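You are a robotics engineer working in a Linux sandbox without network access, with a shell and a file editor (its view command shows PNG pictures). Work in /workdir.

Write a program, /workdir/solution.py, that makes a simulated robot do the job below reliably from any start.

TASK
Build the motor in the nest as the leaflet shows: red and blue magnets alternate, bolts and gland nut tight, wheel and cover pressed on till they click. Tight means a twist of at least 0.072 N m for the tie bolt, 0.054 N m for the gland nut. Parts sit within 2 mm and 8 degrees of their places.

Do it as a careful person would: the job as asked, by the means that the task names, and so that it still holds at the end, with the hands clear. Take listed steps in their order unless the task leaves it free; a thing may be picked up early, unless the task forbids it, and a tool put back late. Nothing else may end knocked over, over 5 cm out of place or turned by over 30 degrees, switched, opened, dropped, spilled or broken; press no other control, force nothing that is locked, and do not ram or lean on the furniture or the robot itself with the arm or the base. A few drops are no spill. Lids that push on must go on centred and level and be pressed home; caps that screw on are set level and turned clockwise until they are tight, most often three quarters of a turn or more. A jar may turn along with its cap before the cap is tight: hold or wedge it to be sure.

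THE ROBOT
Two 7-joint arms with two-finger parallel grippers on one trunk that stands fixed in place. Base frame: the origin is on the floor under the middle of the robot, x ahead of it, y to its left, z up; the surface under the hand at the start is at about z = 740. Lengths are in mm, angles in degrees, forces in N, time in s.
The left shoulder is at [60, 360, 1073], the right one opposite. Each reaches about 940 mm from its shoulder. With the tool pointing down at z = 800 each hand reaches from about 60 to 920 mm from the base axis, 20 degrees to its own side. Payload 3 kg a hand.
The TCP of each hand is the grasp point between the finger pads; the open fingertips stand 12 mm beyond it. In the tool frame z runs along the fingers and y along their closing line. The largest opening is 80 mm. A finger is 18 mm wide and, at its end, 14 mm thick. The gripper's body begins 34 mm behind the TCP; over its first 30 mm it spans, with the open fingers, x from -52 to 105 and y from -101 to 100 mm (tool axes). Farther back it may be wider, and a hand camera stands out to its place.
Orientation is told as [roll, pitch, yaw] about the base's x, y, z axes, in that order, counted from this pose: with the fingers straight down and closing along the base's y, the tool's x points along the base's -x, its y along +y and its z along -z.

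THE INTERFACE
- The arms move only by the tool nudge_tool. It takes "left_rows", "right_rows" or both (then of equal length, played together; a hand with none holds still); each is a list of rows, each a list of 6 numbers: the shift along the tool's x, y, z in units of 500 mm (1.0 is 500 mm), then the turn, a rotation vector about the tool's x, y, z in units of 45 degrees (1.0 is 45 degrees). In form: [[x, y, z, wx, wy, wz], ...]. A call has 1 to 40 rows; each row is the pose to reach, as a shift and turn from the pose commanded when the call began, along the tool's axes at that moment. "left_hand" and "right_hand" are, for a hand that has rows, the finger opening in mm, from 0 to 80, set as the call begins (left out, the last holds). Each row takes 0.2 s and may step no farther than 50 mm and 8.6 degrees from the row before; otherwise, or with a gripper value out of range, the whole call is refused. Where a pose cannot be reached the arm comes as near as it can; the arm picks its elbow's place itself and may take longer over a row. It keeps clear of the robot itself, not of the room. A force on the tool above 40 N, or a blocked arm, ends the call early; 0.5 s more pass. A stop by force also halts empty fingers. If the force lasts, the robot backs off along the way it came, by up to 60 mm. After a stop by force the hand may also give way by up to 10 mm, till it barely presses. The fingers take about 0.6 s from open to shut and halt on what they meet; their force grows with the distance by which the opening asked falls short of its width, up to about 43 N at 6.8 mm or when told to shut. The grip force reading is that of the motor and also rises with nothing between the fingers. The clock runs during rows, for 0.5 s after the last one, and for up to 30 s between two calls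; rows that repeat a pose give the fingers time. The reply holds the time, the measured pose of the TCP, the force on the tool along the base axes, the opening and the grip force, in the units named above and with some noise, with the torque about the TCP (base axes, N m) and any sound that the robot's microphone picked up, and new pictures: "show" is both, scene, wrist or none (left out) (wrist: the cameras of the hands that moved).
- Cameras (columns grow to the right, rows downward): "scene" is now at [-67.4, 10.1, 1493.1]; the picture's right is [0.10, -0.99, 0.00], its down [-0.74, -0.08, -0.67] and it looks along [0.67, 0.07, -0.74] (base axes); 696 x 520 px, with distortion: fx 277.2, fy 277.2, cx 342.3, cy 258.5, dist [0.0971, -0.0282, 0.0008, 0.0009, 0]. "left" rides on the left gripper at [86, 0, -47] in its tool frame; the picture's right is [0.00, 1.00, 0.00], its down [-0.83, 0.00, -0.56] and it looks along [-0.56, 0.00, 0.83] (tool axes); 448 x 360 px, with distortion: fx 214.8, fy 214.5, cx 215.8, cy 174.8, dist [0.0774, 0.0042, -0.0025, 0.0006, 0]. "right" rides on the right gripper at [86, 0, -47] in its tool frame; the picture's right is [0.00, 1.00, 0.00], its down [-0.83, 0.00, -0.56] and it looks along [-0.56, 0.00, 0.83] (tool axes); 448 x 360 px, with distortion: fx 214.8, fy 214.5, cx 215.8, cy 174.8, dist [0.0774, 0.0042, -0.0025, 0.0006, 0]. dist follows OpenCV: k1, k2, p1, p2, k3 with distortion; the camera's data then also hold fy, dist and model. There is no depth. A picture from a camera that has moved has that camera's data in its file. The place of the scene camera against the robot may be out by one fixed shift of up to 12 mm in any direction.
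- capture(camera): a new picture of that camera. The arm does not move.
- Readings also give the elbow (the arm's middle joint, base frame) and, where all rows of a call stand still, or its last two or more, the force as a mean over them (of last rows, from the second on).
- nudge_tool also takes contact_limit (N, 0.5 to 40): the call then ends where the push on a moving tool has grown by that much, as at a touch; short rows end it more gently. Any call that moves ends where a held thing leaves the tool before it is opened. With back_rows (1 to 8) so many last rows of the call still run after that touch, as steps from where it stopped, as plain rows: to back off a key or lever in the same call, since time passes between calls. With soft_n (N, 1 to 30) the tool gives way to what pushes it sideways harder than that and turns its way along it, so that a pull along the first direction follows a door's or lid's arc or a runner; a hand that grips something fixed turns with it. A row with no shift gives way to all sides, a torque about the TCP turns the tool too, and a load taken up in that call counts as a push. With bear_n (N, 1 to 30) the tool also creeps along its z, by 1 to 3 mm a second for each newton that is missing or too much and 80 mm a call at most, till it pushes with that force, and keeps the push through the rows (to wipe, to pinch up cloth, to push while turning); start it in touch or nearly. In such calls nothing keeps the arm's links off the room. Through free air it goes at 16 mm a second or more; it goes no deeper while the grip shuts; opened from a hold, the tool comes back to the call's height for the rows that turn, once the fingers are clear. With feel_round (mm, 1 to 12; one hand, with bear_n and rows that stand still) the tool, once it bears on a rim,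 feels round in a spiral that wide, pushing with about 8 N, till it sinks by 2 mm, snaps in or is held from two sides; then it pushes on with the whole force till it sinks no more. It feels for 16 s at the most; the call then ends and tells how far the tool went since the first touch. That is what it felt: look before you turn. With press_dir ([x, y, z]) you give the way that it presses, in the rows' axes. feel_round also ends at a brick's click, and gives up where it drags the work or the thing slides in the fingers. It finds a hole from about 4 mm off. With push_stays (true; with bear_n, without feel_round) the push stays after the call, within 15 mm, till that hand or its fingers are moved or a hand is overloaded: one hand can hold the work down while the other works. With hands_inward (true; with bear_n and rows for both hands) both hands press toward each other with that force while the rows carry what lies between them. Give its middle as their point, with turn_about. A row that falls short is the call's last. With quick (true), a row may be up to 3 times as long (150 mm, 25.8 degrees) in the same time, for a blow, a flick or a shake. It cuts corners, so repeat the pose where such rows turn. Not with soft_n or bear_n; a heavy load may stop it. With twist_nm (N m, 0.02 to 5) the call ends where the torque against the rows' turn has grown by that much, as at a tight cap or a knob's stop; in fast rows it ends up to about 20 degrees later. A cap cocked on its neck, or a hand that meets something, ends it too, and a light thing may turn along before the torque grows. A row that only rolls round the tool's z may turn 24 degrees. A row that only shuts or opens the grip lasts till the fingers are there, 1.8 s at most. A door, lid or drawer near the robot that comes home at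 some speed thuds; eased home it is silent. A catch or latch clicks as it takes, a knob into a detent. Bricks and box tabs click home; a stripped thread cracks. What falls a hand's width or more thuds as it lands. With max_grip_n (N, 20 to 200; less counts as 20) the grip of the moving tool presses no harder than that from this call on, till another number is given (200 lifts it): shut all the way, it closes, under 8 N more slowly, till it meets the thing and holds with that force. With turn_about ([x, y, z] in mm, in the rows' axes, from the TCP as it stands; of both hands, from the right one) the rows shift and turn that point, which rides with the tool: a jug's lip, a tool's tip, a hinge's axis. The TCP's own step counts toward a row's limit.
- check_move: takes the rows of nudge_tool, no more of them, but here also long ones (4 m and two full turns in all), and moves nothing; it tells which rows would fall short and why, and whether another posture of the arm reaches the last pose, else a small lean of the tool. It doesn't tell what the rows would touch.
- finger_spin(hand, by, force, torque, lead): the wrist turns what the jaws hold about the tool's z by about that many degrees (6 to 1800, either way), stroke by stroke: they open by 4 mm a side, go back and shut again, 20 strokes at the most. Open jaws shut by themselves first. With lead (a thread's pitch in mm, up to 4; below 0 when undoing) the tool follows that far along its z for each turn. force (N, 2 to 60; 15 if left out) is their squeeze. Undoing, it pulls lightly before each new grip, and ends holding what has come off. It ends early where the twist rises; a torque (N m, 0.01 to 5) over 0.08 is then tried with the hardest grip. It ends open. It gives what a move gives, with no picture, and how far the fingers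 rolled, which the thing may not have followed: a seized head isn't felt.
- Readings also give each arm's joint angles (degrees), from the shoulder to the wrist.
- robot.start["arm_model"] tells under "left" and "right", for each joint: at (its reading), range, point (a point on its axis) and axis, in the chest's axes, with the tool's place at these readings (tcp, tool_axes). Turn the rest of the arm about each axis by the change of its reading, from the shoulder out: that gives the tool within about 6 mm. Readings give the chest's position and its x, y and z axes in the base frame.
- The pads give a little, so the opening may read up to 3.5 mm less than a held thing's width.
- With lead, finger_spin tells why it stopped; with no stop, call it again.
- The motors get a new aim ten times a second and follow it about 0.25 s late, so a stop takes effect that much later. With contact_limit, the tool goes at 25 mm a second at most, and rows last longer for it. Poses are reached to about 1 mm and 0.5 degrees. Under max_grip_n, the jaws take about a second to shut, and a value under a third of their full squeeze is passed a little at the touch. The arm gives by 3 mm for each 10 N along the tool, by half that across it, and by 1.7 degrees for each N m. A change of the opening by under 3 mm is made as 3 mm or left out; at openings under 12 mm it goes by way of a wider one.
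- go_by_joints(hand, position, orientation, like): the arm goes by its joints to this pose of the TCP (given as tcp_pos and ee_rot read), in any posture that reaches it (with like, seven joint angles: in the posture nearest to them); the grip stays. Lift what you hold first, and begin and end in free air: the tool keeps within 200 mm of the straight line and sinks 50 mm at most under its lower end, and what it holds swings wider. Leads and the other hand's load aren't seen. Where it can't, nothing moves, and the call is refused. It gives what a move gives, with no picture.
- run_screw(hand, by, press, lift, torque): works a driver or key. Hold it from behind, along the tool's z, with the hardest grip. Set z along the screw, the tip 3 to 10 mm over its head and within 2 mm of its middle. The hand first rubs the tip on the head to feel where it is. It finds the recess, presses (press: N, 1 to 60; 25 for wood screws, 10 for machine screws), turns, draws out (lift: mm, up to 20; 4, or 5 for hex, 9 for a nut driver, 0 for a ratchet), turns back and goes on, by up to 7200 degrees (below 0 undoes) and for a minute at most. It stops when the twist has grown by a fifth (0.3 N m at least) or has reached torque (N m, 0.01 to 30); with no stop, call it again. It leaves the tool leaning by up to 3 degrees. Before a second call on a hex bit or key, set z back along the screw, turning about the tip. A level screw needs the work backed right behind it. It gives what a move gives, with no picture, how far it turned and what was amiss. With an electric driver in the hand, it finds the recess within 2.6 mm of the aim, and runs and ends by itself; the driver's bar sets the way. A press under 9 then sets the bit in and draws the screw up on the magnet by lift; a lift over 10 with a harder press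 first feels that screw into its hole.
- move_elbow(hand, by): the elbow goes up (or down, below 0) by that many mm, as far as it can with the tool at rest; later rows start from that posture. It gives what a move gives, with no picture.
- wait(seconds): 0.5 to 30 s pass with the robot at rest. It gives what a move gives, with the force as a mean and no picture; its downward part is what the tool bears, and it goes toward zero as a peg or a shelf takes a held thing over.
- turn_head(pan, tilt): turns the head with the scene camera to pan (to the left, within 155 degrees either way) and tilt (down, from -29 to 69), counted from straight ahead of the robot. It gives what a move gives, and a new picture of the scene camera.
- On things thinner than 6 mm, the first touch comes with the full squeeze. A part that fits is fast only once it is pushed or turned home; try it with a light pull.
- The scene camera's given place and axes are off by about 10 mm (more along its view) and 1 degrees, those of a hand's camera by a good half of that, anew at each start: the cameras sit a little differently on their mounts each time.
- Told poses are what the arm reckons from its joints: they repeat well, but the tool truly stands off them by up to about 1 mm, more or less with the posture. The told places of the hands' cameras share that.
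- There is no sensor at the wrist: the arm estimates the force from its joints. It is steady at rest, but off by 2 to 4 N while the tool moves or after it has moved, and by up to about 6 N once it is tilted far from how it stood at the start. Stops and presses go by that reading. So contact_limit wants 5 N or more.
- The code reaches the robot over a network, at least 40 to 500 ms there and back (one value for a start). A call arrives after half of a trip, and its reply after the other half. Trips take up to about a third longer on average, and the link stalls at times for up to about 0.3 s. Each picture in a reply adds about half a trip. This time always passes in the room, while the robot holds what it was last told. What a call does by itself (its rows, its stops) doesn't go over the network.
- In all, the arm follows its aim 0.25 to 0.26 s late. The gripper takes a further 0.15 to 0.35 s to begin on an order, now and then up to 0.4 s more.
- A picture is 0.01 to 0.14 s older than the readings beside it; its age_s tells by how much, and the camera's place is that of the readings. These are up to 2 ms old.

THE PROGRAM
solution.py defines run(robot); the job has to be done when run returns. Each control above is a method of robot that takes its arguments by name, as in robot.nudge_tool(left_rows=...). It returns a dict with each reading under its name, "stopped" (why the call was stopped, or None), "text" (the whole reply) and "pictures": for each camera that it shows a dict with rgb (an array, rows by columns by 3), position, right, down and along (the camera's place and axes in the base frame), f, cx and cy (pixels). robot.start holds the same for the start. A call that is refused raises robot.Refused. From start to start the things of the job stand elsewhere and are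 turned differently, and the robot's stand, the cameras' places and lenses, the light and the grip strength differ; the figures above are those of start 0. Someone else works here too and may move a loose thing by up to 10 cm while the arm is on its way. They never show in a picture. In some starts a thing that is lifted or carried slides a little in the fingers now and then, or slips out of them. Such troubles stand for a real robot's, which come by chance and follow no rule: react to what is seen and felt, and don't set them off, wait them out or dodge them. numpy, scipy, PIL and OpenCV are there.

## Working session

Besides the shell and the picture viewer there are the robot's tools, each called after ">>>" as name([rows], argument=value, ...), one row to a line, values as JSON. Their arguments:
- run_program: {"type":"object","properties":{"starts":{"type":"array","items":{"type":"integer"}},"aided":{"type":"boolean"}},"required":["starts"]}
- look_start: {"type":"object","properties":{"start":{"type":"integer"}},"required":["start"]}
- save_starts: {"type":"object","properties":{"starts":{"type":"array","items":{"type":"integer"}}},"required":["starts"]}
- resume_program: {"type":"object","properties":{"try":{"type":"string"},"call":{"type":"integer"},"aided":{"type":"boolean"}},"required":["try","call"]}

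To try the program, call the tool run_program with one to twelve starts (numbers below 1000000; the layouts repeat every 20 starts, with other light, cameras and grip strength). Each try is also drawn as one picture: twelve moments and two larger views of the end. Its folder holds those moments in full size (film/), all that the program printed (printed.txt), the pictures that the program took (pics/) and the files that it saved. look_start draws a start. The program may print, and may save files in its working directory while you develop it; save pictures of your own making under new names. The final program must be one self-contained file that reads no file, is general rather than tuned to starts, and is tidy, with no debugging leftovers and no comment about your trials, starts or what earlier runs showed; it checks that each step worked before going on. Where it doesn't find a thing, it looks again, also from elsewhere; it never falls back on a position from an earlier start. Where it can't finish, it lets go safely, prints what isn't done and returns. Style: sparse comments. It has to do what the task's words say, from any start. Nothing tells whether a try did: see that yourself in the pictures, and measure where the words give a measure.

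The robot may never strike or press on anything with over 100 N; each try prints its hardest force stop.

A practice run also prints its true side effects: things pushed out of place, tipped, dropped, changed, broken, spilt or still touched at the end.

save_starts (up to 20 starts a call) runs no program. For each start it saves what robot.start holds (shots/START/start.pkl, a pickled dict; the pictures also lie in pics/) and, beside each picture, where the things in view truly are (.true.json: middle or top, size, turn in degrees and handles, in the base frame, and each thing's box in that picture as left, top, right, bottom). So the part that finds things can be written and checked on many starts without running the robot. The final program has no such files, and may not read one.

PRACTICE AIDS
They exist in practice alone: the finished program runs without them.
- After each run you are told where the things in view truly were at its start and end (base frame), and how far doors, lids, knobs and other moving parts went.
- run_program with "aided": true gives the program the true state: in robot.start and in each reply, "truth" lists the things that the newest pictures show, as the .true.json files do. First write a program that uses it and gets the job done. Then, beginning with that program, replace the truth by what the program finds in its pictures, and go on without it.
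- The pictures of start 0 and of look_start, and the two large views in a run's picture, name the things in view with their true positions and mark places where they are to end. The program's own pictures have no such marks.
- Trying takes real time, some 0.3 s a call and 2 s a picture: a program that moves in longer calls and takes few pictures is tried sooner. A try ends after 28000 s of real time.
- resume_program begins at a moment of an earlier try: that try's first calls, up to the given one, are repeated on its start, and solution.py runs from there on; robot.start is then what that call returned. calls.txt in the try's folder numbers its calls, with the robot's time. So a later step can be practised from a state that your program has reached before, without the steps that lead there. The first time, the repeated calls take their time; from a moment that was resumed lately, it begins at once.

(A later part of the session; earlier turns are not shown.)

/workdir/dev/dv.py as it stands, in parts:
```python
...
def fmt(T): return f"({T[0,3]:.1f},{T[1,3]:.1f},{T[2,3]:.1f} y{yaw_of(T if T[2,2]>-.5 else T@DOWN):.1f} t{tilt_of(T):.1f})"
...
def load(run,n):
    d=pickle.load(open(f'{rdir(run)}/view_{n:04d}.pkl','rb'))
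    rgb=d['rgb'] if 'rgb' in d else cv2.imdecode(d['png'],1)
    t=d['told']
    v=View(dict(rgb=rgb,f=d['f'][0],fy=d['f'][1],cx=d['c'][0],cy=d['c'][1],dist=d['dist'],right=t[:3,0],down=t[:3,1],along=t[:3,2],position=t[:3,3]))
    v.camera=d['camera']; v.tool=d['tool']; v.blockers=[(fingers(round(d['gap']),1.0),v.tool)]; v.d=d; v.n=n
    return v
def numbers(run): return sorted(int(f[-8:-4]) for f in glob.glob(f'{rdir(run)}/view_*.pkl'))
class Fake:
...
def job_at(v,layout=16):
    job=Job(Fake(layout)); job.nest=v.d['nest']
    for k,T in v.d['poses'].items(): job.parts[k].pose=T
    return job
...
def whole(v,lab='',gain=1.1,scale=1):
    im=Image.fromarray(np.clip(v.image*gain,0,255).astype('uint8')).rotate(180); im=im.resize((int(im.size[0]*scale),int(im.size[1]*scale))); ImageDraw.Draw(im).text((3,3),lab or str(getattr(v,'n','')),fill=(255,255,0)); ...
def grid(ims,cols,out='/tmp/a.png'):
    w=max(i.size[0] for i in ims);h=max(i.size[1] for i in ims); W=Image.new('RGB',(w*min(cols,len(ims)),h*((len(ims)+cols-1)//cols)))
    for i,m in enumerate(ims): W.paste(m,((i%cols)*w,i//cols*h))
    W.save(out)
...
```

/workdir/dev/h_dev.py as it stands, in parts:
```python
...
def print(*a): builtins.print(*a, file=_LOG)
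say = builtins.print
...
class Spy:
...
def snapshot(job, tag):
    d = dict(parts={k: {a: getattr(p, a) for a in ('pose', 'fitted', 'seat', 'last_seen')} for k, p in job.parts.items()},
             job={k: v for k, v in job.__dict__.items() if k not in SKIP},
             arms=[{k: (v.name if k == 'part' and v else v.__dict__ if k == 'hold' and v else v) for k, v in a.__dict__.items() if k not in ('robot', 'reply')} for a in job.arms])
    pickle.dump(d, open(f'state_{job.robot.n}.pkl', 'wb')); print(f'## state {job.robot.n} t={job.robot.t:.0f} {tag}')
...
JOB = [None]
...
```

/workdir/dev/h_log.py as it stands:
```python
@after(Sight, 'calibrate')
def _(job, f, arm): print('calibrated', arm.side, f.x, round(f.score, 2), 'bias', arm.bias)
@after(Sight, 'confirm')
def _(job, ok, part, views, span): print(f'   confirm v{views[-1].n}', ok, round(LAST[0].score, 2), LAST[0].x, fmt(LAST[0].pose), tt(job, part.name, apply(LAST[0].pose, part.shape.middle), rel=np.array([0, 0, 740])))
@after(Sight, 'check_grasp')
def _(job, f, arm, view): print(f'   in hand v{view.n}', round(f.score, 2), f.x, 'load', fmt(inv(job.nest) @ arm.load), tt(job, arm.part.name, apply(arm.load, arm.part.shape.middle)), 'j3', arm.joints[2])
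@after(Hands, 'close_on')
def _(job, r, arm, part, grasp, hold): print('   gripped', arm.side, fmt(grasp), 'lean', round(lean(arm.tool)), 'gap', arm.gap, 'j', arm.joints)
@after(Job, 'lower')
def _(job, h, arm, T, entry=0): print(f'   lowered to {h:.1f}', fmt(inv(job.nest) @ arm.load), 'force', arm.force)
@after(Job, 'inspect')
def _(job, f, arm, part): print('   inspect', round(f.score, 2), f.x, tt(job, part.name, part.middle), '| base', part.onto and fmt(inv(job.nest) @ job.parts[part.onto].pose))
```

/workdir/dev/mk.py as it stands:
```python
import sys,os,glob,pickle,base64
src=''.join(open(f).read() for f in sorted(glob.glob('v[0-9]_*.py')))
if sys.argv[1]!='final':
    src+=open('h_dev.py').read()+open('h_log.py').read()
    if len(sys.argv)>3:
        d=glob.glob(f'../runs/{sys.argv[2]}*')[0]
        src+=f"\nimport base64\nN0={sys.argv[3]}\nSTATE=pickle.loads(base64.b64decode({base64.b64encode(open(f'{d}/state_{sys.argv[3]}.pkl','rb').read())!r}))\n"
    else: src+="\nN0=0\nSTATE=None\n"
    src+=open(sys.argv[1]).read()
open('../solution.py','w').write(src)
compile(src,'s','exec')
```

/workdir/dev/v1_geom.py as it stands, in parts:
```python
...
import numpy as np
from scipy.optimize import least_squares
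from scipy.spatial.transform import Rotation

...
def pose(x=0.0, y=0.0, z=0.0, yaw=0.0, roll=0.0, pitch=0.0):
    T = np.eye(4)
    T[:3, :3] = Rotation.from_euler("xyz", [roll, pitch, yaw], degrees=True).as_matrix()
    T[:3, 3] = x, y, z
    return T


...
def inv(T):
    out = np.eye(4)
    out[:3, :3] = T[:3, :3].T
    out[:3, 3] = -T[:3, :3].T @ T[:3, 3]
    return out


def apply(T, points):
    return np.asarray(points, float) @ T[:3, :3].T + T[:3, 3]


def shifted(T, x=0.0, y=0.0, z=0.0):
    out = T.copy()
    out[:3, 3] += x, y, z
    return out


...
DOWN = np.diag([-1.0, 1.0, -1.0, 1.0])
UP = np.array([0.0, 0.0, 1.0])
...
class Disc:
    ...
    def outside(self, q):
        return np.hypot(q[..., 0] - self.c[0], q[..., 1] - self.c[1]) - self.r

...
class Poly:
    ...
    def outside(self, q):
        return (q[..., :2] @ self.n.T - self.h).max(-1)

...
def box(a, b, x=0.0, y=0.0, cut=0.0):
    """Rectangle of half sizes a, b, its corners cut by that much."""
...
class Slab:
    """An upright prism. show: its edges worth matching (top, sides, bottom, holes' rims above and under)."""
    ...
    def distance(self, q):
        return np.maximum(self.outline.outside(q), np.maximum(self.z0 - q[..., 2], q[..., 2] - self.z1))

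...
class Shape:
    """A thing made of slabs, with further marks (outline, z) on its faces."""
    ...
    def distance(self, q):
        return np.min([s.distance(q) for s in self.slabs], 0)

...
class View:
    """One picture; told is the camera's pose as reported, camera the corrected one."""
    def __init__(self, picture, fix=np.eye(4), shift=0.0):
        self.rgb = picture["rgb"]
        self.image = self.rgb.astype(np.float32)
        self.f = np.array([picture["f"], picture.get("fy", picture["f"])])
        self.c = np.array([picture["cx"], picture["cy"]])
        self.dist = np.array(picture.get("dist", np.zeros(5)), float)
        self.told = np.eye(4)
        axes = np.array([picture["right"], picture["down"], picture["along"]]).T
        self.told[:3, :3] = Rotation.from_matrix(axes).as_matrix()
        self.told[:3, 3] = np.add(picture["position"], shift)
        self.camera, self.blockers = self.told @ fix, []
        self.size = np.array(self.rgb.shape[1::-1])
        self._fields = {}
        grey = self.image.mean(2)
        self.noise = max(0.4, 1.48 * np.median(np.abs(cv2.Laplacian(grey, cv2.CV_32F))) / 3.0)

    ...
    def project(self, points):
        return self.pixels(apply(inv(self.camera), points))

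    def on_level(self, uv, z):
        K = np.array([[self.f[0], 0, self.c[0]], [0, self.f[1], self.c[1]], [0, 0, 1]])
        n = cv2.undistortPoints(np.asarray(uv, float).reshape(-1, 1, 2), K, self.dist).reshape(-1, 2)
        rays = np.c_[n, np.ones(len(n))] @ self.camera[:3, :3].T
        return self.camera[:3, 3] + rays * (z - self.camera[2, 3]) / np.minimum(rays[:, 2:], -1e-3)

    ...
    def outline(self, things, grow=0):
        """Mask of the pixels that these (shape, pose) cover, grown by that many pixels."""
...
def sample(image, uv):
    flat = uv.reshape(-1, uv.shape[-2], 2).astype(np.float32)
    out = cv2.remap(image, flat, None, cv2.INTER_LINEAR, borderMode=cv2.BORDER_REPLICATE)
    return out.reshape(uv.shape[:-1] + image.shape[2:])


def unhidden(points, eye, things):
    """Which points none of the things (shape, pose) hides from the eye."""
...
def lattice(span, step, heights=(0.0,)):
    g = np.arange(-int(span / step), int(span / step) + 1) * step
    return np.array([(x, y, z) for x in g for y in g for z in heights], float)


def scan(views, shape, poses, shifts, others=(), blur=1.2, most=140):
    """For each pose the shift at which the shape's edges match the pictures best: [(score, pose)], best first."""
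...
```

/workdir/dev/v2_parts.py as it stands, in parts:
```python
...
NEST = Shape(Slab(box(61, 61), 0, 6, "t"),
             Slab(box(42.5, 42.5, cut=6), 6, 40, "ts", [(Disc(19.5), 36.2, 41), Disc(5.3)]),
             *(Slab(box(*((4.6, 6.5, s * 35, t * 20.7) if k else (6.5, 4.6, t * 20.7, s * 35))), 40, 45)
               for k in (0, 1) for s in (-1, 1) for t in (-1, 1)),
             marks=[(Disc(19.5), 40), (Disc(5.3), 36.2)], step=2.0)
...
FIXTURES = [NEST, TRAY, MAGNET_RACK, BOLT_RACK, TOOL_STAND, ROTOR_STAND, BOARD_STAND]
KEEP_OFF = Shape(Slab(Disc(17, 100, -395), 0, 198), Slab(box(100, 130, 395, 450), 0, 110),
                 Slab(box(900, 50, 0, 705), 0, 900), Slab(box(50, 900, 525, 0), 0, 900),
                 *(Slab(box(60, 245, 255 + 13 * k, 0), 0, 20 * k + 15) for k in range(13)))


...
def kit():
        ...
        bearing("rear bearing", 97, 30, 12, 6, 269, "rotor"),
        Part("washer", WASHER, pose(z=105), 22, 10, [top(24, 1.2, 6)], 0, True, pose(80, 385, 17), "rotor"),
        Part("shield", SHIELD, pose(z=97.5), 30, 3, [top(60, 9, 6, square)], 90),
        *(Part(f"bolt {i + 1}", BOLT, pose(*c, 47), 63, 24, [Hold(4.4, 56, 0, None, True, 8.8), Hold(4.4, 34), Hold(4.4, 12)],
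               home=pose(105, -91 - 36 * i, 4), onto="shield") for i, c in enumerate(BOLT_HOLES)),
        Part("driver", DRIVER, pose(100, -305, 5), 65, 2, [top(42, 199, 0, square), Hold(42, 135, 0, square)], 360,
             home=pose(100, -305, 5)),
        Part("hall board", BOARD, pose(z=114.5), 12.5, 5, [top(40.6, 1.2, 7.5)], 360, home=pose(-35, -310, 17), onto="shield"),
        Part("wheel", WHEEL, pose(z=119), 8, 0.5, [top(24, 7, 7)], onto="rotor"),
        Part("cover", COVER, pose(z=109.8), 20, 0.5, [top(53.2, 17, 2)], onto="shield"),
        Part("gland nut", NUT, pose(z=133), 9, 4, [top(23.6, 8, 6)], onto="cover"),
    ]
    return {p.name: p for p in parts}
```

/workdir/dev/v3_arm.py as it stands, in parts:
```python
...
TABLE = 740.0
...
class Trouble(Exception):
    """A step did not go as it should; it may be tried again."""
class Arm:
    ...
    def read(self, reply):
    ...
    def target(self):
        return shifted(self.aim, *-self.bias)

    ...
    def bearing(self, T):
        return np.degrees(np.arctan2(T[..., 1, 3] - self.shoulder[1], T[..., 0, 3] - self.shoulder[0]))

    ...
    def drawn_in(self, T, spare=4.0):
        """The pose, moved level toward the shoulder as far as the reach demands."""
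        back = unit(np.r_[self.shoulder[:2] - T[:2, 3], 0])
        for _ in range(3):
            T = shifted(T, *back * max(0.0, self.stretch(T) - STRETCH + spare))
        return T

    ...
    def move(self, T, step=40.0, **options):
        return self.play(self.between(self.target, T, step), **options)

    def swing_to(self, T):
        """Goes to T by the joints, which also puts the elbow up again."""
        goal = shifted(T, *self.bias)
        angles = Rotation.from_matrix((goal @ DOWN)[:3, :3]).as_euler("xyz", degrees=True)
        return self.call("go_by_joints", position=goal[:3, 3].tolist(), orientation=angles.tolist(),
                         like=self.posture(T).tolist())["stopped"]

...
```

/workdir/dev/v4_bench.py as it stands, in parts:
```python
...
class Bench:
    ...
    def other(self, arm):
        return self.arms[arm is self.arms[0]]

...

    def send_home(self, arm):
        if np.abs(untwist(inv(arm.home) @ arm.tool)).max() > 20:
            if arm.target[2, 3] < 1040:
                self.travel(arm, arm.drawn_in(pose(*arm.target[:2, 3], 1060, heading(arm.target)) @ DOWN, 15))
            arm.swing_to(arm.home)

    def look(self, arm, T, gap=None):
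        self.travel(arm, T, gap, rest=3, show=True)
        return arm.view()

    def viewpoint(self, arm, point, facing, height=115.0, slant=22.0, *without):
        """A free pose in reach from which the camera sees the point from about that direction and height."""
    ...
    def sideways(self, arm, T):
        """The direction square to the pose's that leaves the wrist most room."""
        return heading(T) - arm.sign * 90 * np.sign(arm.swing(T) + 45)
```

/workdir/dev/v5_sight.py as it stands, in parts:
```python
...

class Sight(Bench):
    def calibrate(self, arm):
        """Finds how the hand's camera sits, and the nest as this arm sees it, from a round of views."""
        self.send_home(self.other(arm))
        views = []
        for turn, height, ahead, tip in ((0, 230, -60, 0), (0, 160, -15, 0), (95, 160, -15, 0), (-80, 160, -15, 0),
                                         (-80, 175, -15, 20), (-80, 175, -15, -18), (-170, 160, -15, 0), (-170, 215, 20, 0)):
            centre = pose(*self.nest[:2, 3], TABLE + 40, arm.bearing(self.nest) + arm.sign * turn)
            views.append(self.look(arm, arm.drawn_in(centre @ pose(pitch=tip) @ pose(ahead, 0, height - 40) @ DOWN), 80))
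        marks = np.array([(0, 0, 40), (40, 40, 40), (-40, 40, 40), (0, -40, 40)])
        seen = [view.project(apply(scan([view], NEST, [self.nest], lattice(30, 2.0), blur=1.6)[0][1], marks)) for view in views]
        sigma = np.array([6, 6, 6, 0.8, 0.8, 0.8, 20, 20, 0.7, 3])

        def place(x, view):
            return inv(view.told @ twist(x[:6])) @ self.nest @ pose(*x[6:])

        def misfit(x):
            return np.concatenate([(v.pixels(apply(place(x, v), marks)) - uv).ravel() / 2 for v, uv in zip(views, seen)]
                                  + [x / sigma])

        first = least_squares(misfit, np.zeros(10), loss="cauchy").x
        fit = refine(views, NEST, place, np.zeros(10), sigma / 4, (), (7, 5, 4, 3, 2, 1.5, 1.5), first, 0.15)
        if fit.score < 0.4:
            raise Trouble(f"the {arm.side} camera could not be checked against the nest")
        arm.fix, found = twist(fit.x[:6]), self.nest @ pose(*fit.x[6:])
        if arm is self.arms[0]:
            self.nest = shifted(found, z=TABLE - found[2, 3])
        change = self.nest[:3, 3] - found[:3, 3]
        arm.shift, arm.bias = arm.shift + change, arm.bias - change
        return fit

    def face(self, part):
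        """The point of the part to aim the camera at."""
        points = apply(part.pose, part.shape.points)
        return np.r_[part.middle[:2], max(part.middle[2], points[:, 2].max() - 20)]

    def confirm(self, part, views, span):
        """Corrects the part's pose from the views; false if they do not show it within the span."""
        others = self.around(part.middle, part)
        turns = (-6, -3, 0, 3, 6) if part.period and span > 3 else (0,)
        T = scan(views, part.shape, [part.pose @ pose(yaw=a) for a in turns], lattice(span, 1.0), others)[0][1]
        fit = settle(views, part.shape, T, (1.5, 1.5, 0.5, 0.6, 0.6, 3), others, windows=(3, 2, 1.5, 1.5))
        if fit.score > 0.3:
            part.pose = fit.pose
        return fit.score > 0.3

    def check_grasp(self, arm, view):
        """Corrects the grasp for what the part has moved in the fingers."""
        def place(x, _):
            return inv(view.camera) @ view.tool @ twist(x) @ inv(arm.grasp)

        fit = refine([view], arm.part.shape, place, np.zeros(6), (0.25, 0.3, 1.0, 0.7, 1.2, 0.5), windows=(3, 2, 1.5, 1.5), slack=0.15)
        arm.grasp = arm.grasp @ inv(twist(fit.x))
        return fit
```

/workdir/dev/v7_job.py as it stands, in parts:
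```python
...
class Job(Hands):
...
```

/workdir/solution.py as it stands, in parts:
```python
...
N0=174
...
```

View /tmp/a.png

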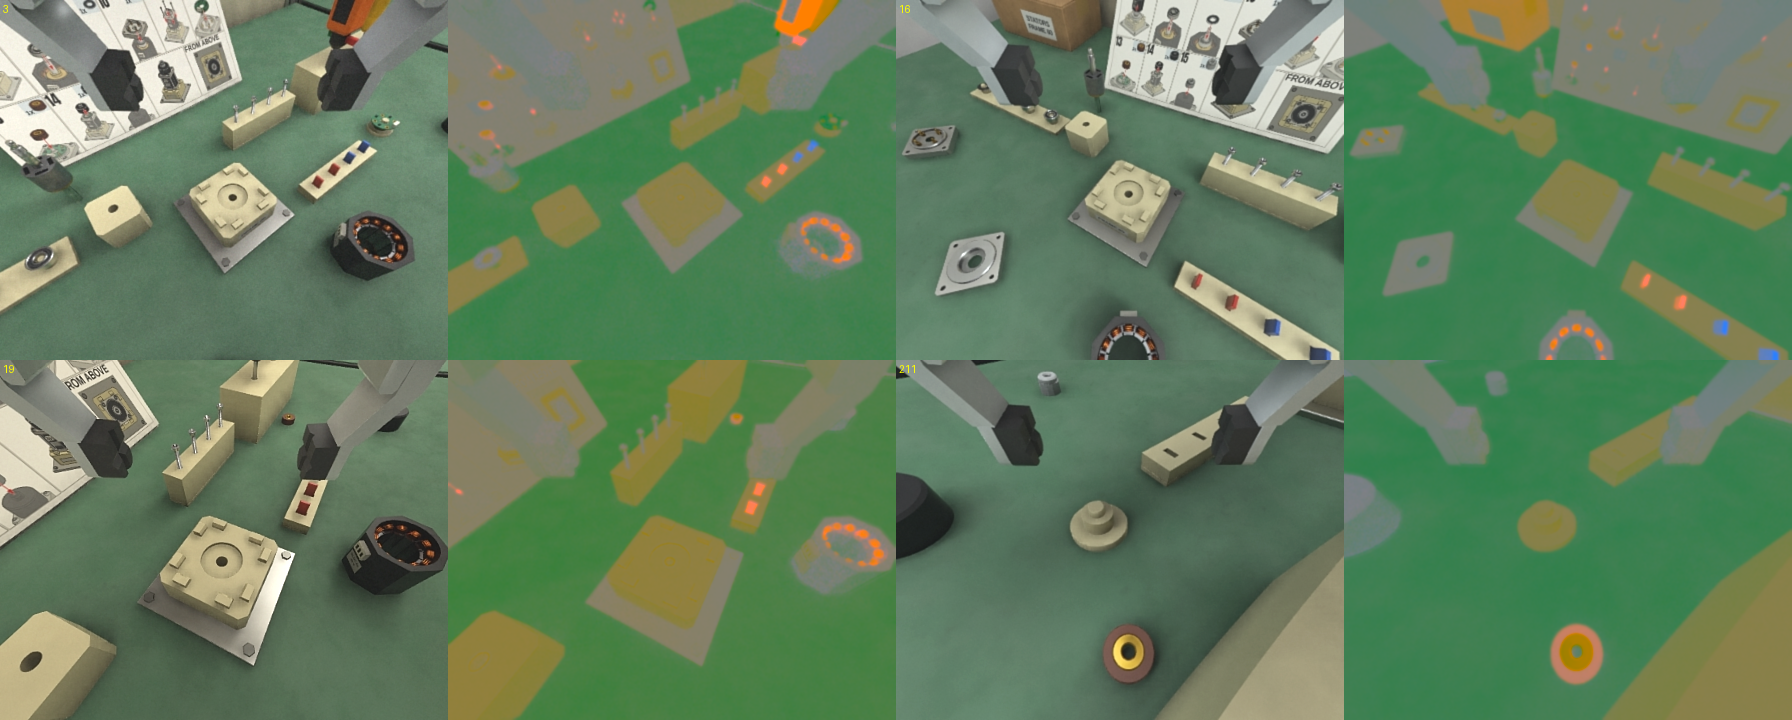

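```bash
cd /workdir/dev; python3 - <<'E'
def sub(f,a,b,n=1):
    s=open(f).read(); assert a in s,(f,a); open(f,'w').write(s.replace(a,b))
sub('v1_geom.py','''        self.noise = max(''','''        soft = np.log(cv2.GaussianBlur(self.image, (0, 0), 0.7) + 4)
        self.tint = soft[..., ::2] - soft[..., 1:2]
        self.noise = max(''')
sub('v1_geom.py','import least_squares\n','import least_squares\n')
sub('v1_geom.py','from scipy.optimize','from scipy import ndimage\nfrom scipy.optimize')
sub('v2_parts.py','pose(z=119), 8, 0.5,','pose(z=119), 8, 2.6,')
sub('v2_parts.py','pose(z=109.8), 20, 0.5,','pose(z=110), 20, 3.2,')
sub('v2_parts.py','pose(z=133), 9, 4,','pose(z=137), 6, 4.6,')
sub('v2_parts.py','KEEP_OFF =','NEST_PLATE = Shape(NEST.slabs[0])\nKEEP_OFF =')
sub('v5_sight.py','''class Sight(Bench):
''','''class Sight(Bench):
    def find_nest(self):
        """A first place for the nest, from the pale fixtures on the green mat in the scene camera's picture."""
        g = lattice(450, 6.0)
        tops = np.max([np.where(s.outline.outside(g) < -3, s.z1, 0) for shape in FIXTURES for s in shape.slabs], 0)
        gap = np.min([s.outline.outside(g) for shape in FIXTURES for s in shape.slabs], 0)
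        pale, green = (g + tops[:, None] * UP)[tops > 0][::4], g[(gap > 8) & (gap < 30) & (g[:, 0] < 60)][::8]
        shifts = lattice(260, 5.0) + (640, 50, TABLE)
        for pan, tilt in ((0, 48), (12, 42), (-12, 54)):
            view = View(self.robot.turn_head(pan=pan, tilt=tilt)["pictures"]["scene"])
            red = view.tint[..., 0] - np.median(sample(view.tint[..., 0], view.project(shifts[None, ::7])))
            red, found = np.clip(red / 0.25, 0, 1), []
            for yaw in range(-12, 13, 3):
                on, off = (sample(red, view.project(shifts[:, None] + apply(pose(yaw=yaw), p))).mean(1) for p in (pale, green))
                found.append(((on - off).max(), *shifts[(on - off).argmax()], yaw))
            score, *place = max(found)
            if score > 0.45:
                return pose(*place)
        raise Trouble("the nest is not in sight")

    def on_bench(self, points):
        x, y, _ = np.moveaxis(apply(inv(self.nest), points), -1, 0)
        return (x > -372) & (x < 470) & (np.abs(y) < 640)

    def strangers(self, view):
        """For each pixel: 1 where something unknown shows, -1 on the bare mat or a bare fixture, 0 where it is not told."""
        fixtures = [(shape, self.nest) for shape in FIXTURES]
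        known = view.outline(self.things()[len(FIXTURES):] + view.blockers + [(KEEP_OFF, self.nest)], 2)
        known |= view.outline([(NEST_PLATE, self.nest)], 2) & ~view.outline([(Shape(NEST.slabs[1]), self.nest)], -2)
        near, within = view.outline(fixtures, 3), view.outline(fixtures, -2) & ~known
        uv = np.argwhere(~known & ~near)[::23, ::-1]
        uv = uv[self.on_bench(view.on_level(uv, TABLE))] if len(uv) else uv
        mat = np.median(view.tint[uv[:, 1], uv[:, 0]], 0) if len(uv) > 30 else np.array([-0.25, -0.2])
        pale = np.median(view.tint[within], 0) - mat if within.sum() > 300 else np.array([0.3, -0.07])
        off = view.tint - mat
        off -= (near * np.clip(off @ pale / (pale @ pale), 0, 1.1))[..., None] * pale
        return np.where(known, 0, np.where(np.linalg.norm(off, axis=2) > 0.135, 1, -1)).astype(np.int8)

    def lumps(self, views, centre, span, step, heights):
        """Clouds of points, largest first, at which the views agree that something unknown stands."""
        points = lattice(span, step, heights) + (*centre[:2], TABLE)
        masks = [cv2.dilate(self.strangers(view).astype(np.float32), np.ones((2, 2))) for view in views]

        def votes(q):
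            return np.array([sample(mask, uv[:, None]).ravel() * view.within(uv) for mask, view, uv in
                             ((m, v, v.project(q)) for m, v in zip(masks, views))])

        kept = np.concatenate([(votes(q) > 0.4).sum(0) >= 2 for q in np.array_split(points, len(points) // 30000 + 1)])
        kept &= self.on_bench(points)
        things = self.things() + [(KEEP_OFF, self.nest)]
        for shape, T in things:
            kept[kept] = shape.distance(apply(inv(T), points[kept])) > 1
        clouds = []
        if kept.any():
            q = points[kept]
            vote = np.hstack([votes(part) for part in np.array_split(q, len(q) // 30000 + 1)])
            for row, view in zip(vote, views):
                row[row != 0] *= unhidden(q[row != 0], view.camera[:3, 3], things)
            yes, no = (vote > 0.4).sum(0), (vote < -0.6).sum(0)
            kept[kept] = yes >= 2 + 3 * no
            side = int(np.sqrt(len(points) / len(heights)))
            labels, count = ndimage.label(kept.reshape(side, side, -1), np.ones((3, 3, 3)))
            clouds = [points[labels.ravel() == i + 1] for i in range(count)]
        return sorted(clouds, key=len, reverse=True)

    def overview(self, arm, height=300):
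        """Pictures of this arm's half of the bench."""
        self.send_home(self.other(arm))
        views = []
        for x, y, turn in ((-130, 120, 0), (-130, 400, 0), (90, 420, 0), (110, 130, 0), (0, 330, -90), (0, 250, 90)):
            T = pose(*apply(self.nest, (x, arm.sign * y, height)), turn * arm.sign) @ DOWN
            views.append(self.look(arm, arm.drawn_in(T, 12), 80))
        return views

''')
sub('v4_bench.py','''    def send_home(self, arm):
''','''    def stand_back(self):
        for arm in self.arms:
            arm.move(shifted(arm.target, z=max(0, 1085 - arm.target[2, 3])), gap=80)
            arm.swing_to(arm.home)

    def send_home(self, arm):
''')
E
cat > t1.py <<'E'
from dv import *
N=pickle.load(open('nests.pkl','rb'))
for s in range(20):
    job=Job(Fake(s)); job.robot.turn_head=lambda **k: job.robot.start
    t=time.time()
    try: print(s,N[s][:2],fmt(job.find_nest()),round(time.time()-t,1))
    except Trouble as e: print(s,e)
E
python3 t1.py; cat > t2.py <<'E'
from dv import *
run='016_start56'; ns=numbers(run)[:16]; views=[load(run,n) for n in ns]; job=job_at(load(run,numbers(run)[16]))
for k,p in job.parts.items():
    if p.home is None: p.pose=None
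t=time.time(); L=job.lumps(views[8:],job.nest[:3,3],600,4,(3,9,16,26,40,56,72)); print(time.time()-t)
for c in L[:20]: print(len(c),c.mean(0).round(),np.ptp(c,axis=0))
ims=[]
for v in views[8:12]:
    ims+= [whole(v), Image.fromarray((job.strangers(v)*127+128).astype('uint8')).convert('RGB').rotate(180)]
grid(ims,4)
E
python3 t2.py
```

```text
0 [620. 150.] (625.0,165.0,740.0 y0.0 t0.0) 2.3
1 [670. 100.] (645.0,85.0,740.0 y0.0 t0.0) 2.0
2 [720. -50.] (715.0,-25.0,740.0 y0.0 t0.0) 2.1
3 [620.   0.] (635.0,0.0,740.0 y0.0 t0.0) 2.2
4 [720. -50.] (695.0,-35.0,740.0 y3.0 t0.0) 2.1
5 [670.   0.] (665.0,0.0,740.0 y0.0 t0.0) 2.1
6 [570.  50.] (545.0,55.0,740.0 y0.0 t0.0) 2.0
7 [570.   0.] (530.0,15.0,740.0 y0.0 t0.0) 2.0
8 [670.  50.] (665.0,25.0,740.0 y0.0 t0.0) 2.2
9 [620. 100.] (610.0,80.0,740.0 y0.0 t0.0) 2.2
10 [670. 100.] (665.0,85.0,740.0 y0.0 t0.0) 2.2
11 [670. 150.] (675.0,145.0,740.0 y3.0 t0.0) 2.3
12 [620. 100.] (630.0,110.0,740.0 y0.0 t0.0) 2.3
13 [620. 100.] (640.0,95.0,740.0 y0.0 t0.0) 2.2
14 [620.   0.] (615.0,-5.0,740.0 y0.0 t0.0) 2.2
15 [620.   0.] (640.0,30.0,740.0 y0.0 t0.0) 2.3
16 [570. -50.] (550.0,-55.0,740.0 y3.0 t0.0) 2.3
17 [620. 150.] (635.0,135.0,740.0 y3.0 t0.0) 2.1
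18 [570. 100.] (575.0,85.0,740.0 y0.0 t0.0) 2.2
19 [620.   0.] (635.0,-20.0,740.0 y0.0 t0.0) 2.2
1.0879664421081543
10240 [ 243. -155.  780.] [160. 508.  69.]
1480 [ 416. -146.  759.] [112.  92.  69.]
1325 [248. 278. 772.] [148. 280.  69.]
1180 [505. 260. 755.] [ 88. 144.  37.]
849 [ 461. -433.  763.] [100. 192.  69.]
702 [232. 129. 764.] [136.  96.  69.]
473 [418.  59. 754.] [72. 64. 37.]
473 [724. 129. 782.] [ 76. 140.  69.]
199 [ 341. -275.  754.] [76. 64. 37.]
74 [573. 536. 746.] [48. 32.  6.]
36 [576. 503. 756.] [44. 16.  0.]
31 [578. 469. 766.] [40. 16.  0.]
28 [580. 422. 780.] [40. 12.  0.]
26 [582. 368. 796.] [40. 12.  0.]
17 [527. 175. 796.] [24. 20.  0.]
10 [576. 312. 812.] [20.  8.  0.]
10 [ 602. -114.  748.] [32.  0.  6.]
10 [617. 240. 746.] [ 0. 28.  6.]
10 [ 728. -187.  759.] [16. 16. 17.]
7 [609. 170. 796.] [ 0. 24.  0.]Traceback (most recent call last):
  File "/workdir/dev/t2.py", line 9, in <module>
    ims+= [whole(v), Image.fromarray((job.strangers(v)*127+128).astype('uint8')).convert('RGB').rotate(180)]
                                      ~~~~~~~~~~~~~~~~~~~~^~~~
OverflowError: Python integer 128 out of bounds for int8
```

View /tmp/a.png

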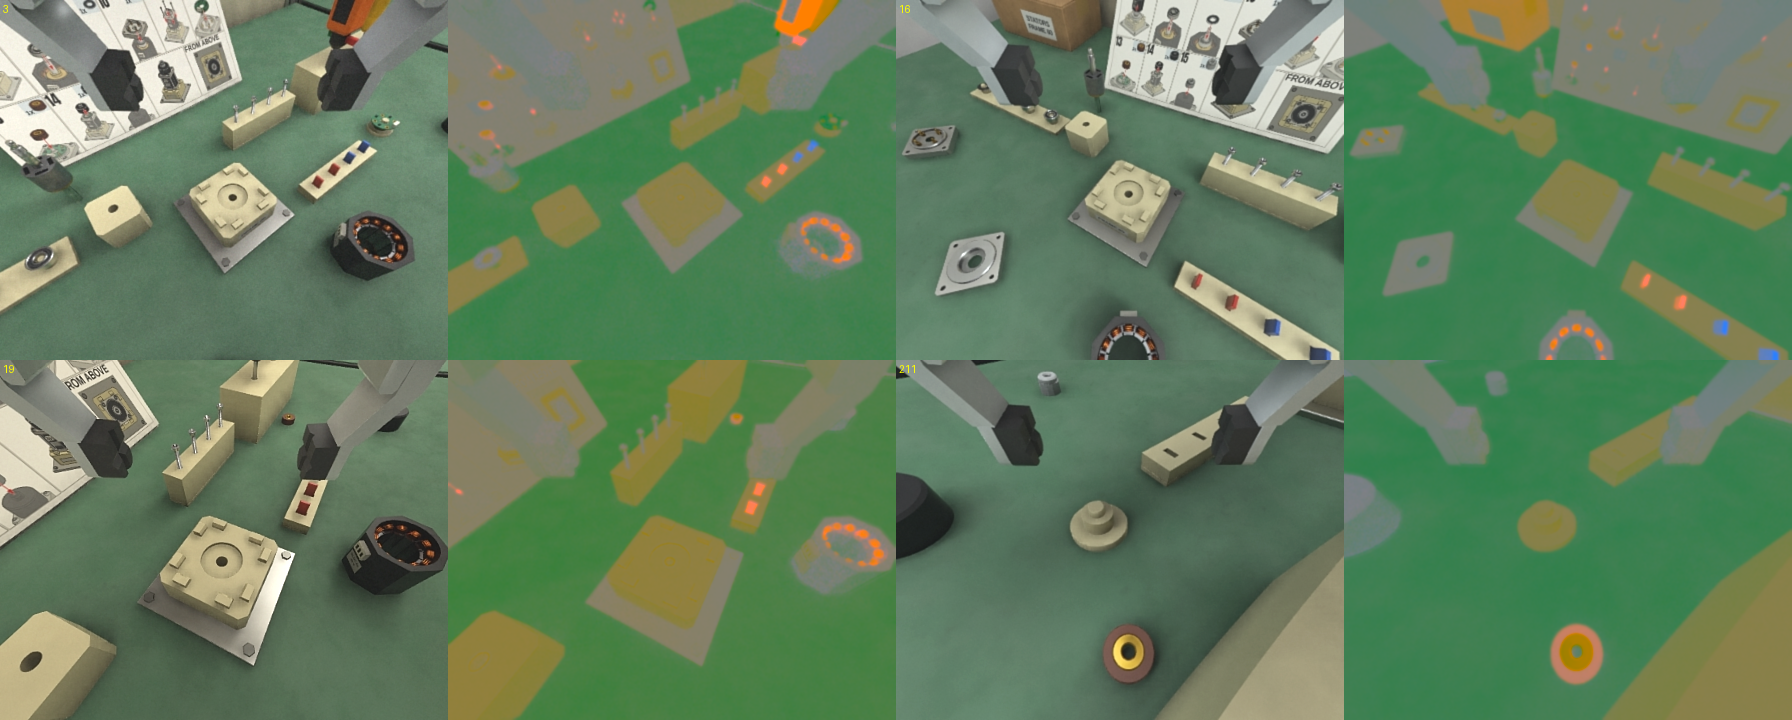

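```bash
cd /workdir/dev; python3 - <<'E'
def sub(f,a,b,n=1):
    s=open(f).read(); assert a in s,(f,a); open(f,'w').write(s.replace(a,b))
sub('v5_sight.py','''        uv = np.argwhere(~known & ~near)[::23, ::-1]
        uv = uv[self.on_bench(view.on_level(uv, TABLE))] if len(uv) else uv
        mat = np.median(view.tint[uv[:, 1], uv[:, 0]], 0) if len(uv) > 30 else np.array([-0.25, -0.2])
''','''        uv = np.mgrid[:view.size[1]:4, :view.size[0]:4][::-1].transpose(1, 2, 0) + 1.5
        known |= ~np.kron(self.on_bench(view.on_level(uv, TABLE)).reshape(uv.shape[:2]), np.ones((4, 4), bool))
        bare = ~known & ~near
        mat = np.median(view.tint[bare], 0) if bare.sum() > 3000 else np.array([-0.25, -0.2])
''')
sub('v5_sight.py','''        marks = np.array(''','''            if len(views) == 1 and arm is self.arms[0]:
                self.nest = scan(views, NEST, [self.nest], lattice(66, 2.0), blur=1.6)[0][1]
        marks = np.array(''')
sub('v5_sight.py','lattice(30, 2.0)','lattice(26, 2.0)')
E
cat > x.py <<'E'
def run(robot):
  try:
    robot=Spy(robot,N0); job=JOB[0]=Job(robot)
    job.stand_back(); job.nest=job.find_nest(); print('nest',fmt(job.nest))
    views=[]
    for arm in job.arms:
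        job.calibrate(arm); print('nest',fmt(job.nest)); views+=job.overview(arm)
    for k,p in job.parts.items():
        if p.home is not None: p.pose=job.nest@p.home
    snapshot(job,'overview')
    L=job.lumps(views,job.nest[:3,3],640,4,(3,9,16,26,40,56,72))
    for c in L[:12]: print('lump',len(c),c.mean(0).round(),np.ptp(c,axis=0))
    for arm in job.arms[::-1]:
        job.send_home(job.other(arm))
        for c in L[:8]:
            p=np.r_[c.mean(0)[:2],TABLE+15]
            if (p[1]>0)==(arm.sign>0):
                T=job.viewpoint(arm,p,arm.bearing(pose(*p)),200,22)
                a=job.look(arm,T); b=job.look(arm,job.viewpoint(arm,p,job.sideways(arm,T),200,22)); print('close',p,a.n,b.n)
    snapshot(job,'end')
    pickle.dump(robot.truth,open('truth.pkl','wb'))
  except Exception as e: traceback.print_exc(file=_LOG); say('ERR',e)
E
python3 mk.py x.py; sed -i 's/job.strangers(v)\*127+128/job.strangers(v).astype(int)*127+128/' t2.py; python3 t2.py | head -12
```

```text
1.0367939472198486
1480 [ 416. -146.  759.] [112.  92.  69.]
1180 [505. 260. 755.] [ 88. 144.  37.]
1016 [ 220. -211.  748.] [ 44. 408.  13.]
849 [ 461. -433.  763.] [100. 192.  69.]
473 [418.  59. 754.] [72. 64. 37.]
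473 [724. 129. 782.] [ 76. 140.  69.]
199 [ 341. -275.  754.] [76. 64. 37.]
111 [229. 150. 751.] [60. 48. 23.]
74 [573. 536. 746.] [48. 32.  6.]
38 [208. 357. 746.] [20. 48.  6.]
36 [576. 503. 756.] [44. 16.  0.]
```

View /tmp/a.png

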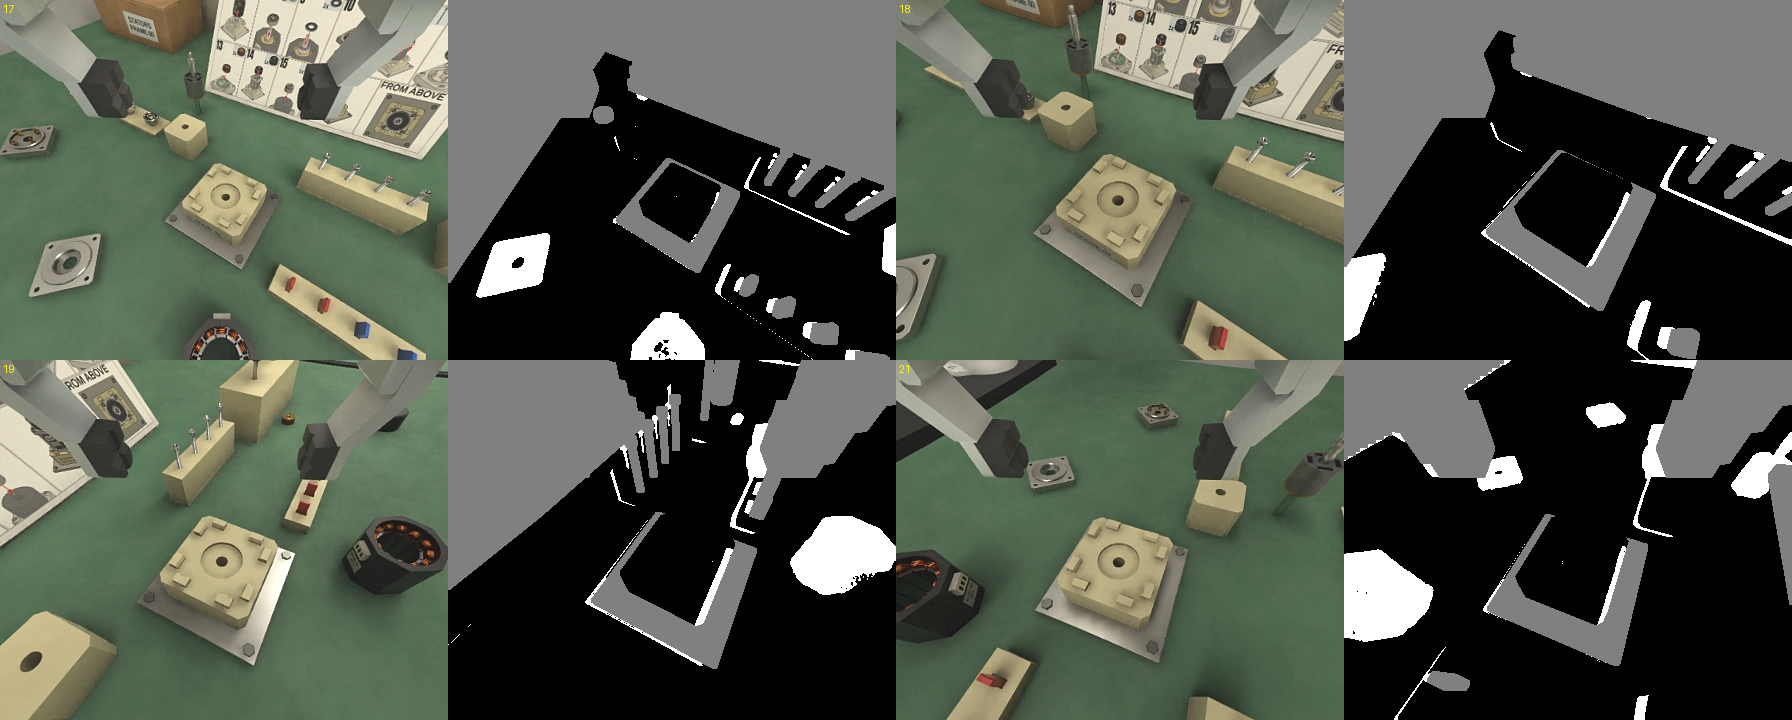

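```bash
cd /workdir/dev; python3 - <<'E'
def sub(f,a,b,n=1):
    s=open(f).read(); assert a in s,(f,a); open(f,'w').write(s.replace(a,b))
sub('v2_parts.py','''KEEP_OFF = Shape(Slab(Disc(17, 100, -395), 0, 198), Slab(box(100, 130, 395, 450), 0, 110),
                 Slab(box(900, 50, 0, 705), 0, 900), Slab(box(50, 900, 525, 0), 0, 900),
                 *(Slab(box(60, 245, 255 + 13 * k, 0), 0, 20 * k + 15) for k in range(13)))
''','''PROPS = Shape(Slab(Disc(4, 100, -395), 0, 100), Slab(Disc(17, 100, -395), 90, 198), Slab(box(100, 130, 395, 450), 0, 110),
              *(Slab(box(12, 49, 201 + 13 * k, y), 0, 20 * k + 15) for k in range(13) for y in range(-196, 200, 98)), step=50)
KEEP_OFF = Shape(*PROPS.slabs[:3], Slab(box(900, 50, 0, 705), 0, 900), Slab(box(50, 900, 525, 0), 0, 900),
                 *(Slab(box(60, 245, 255 + 13 * k, 0), 0, 20 * k + 15) for k in range(13)))
''')
sub('v5_sight.py','view.blockers + [(KEEP_OFF, self.nest)], 2)','view.blockers + [(PROPS, self.nest)], 2)')
sub('v5_sight.py','x > -372','x > -335')
E
python3 mk.py x.py; python3 t2.py | head -5
```

```text
1.0708057880401611
1483 [ 416. -146.  760.] [112.  92.  69.]
849 [ 461. -433.  763.] [100. 192.  69.]
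692 [500. 278. 752.] [ 68. 128.  37.]
473 [418.  59. 754.] [72. 64. 37.]
```

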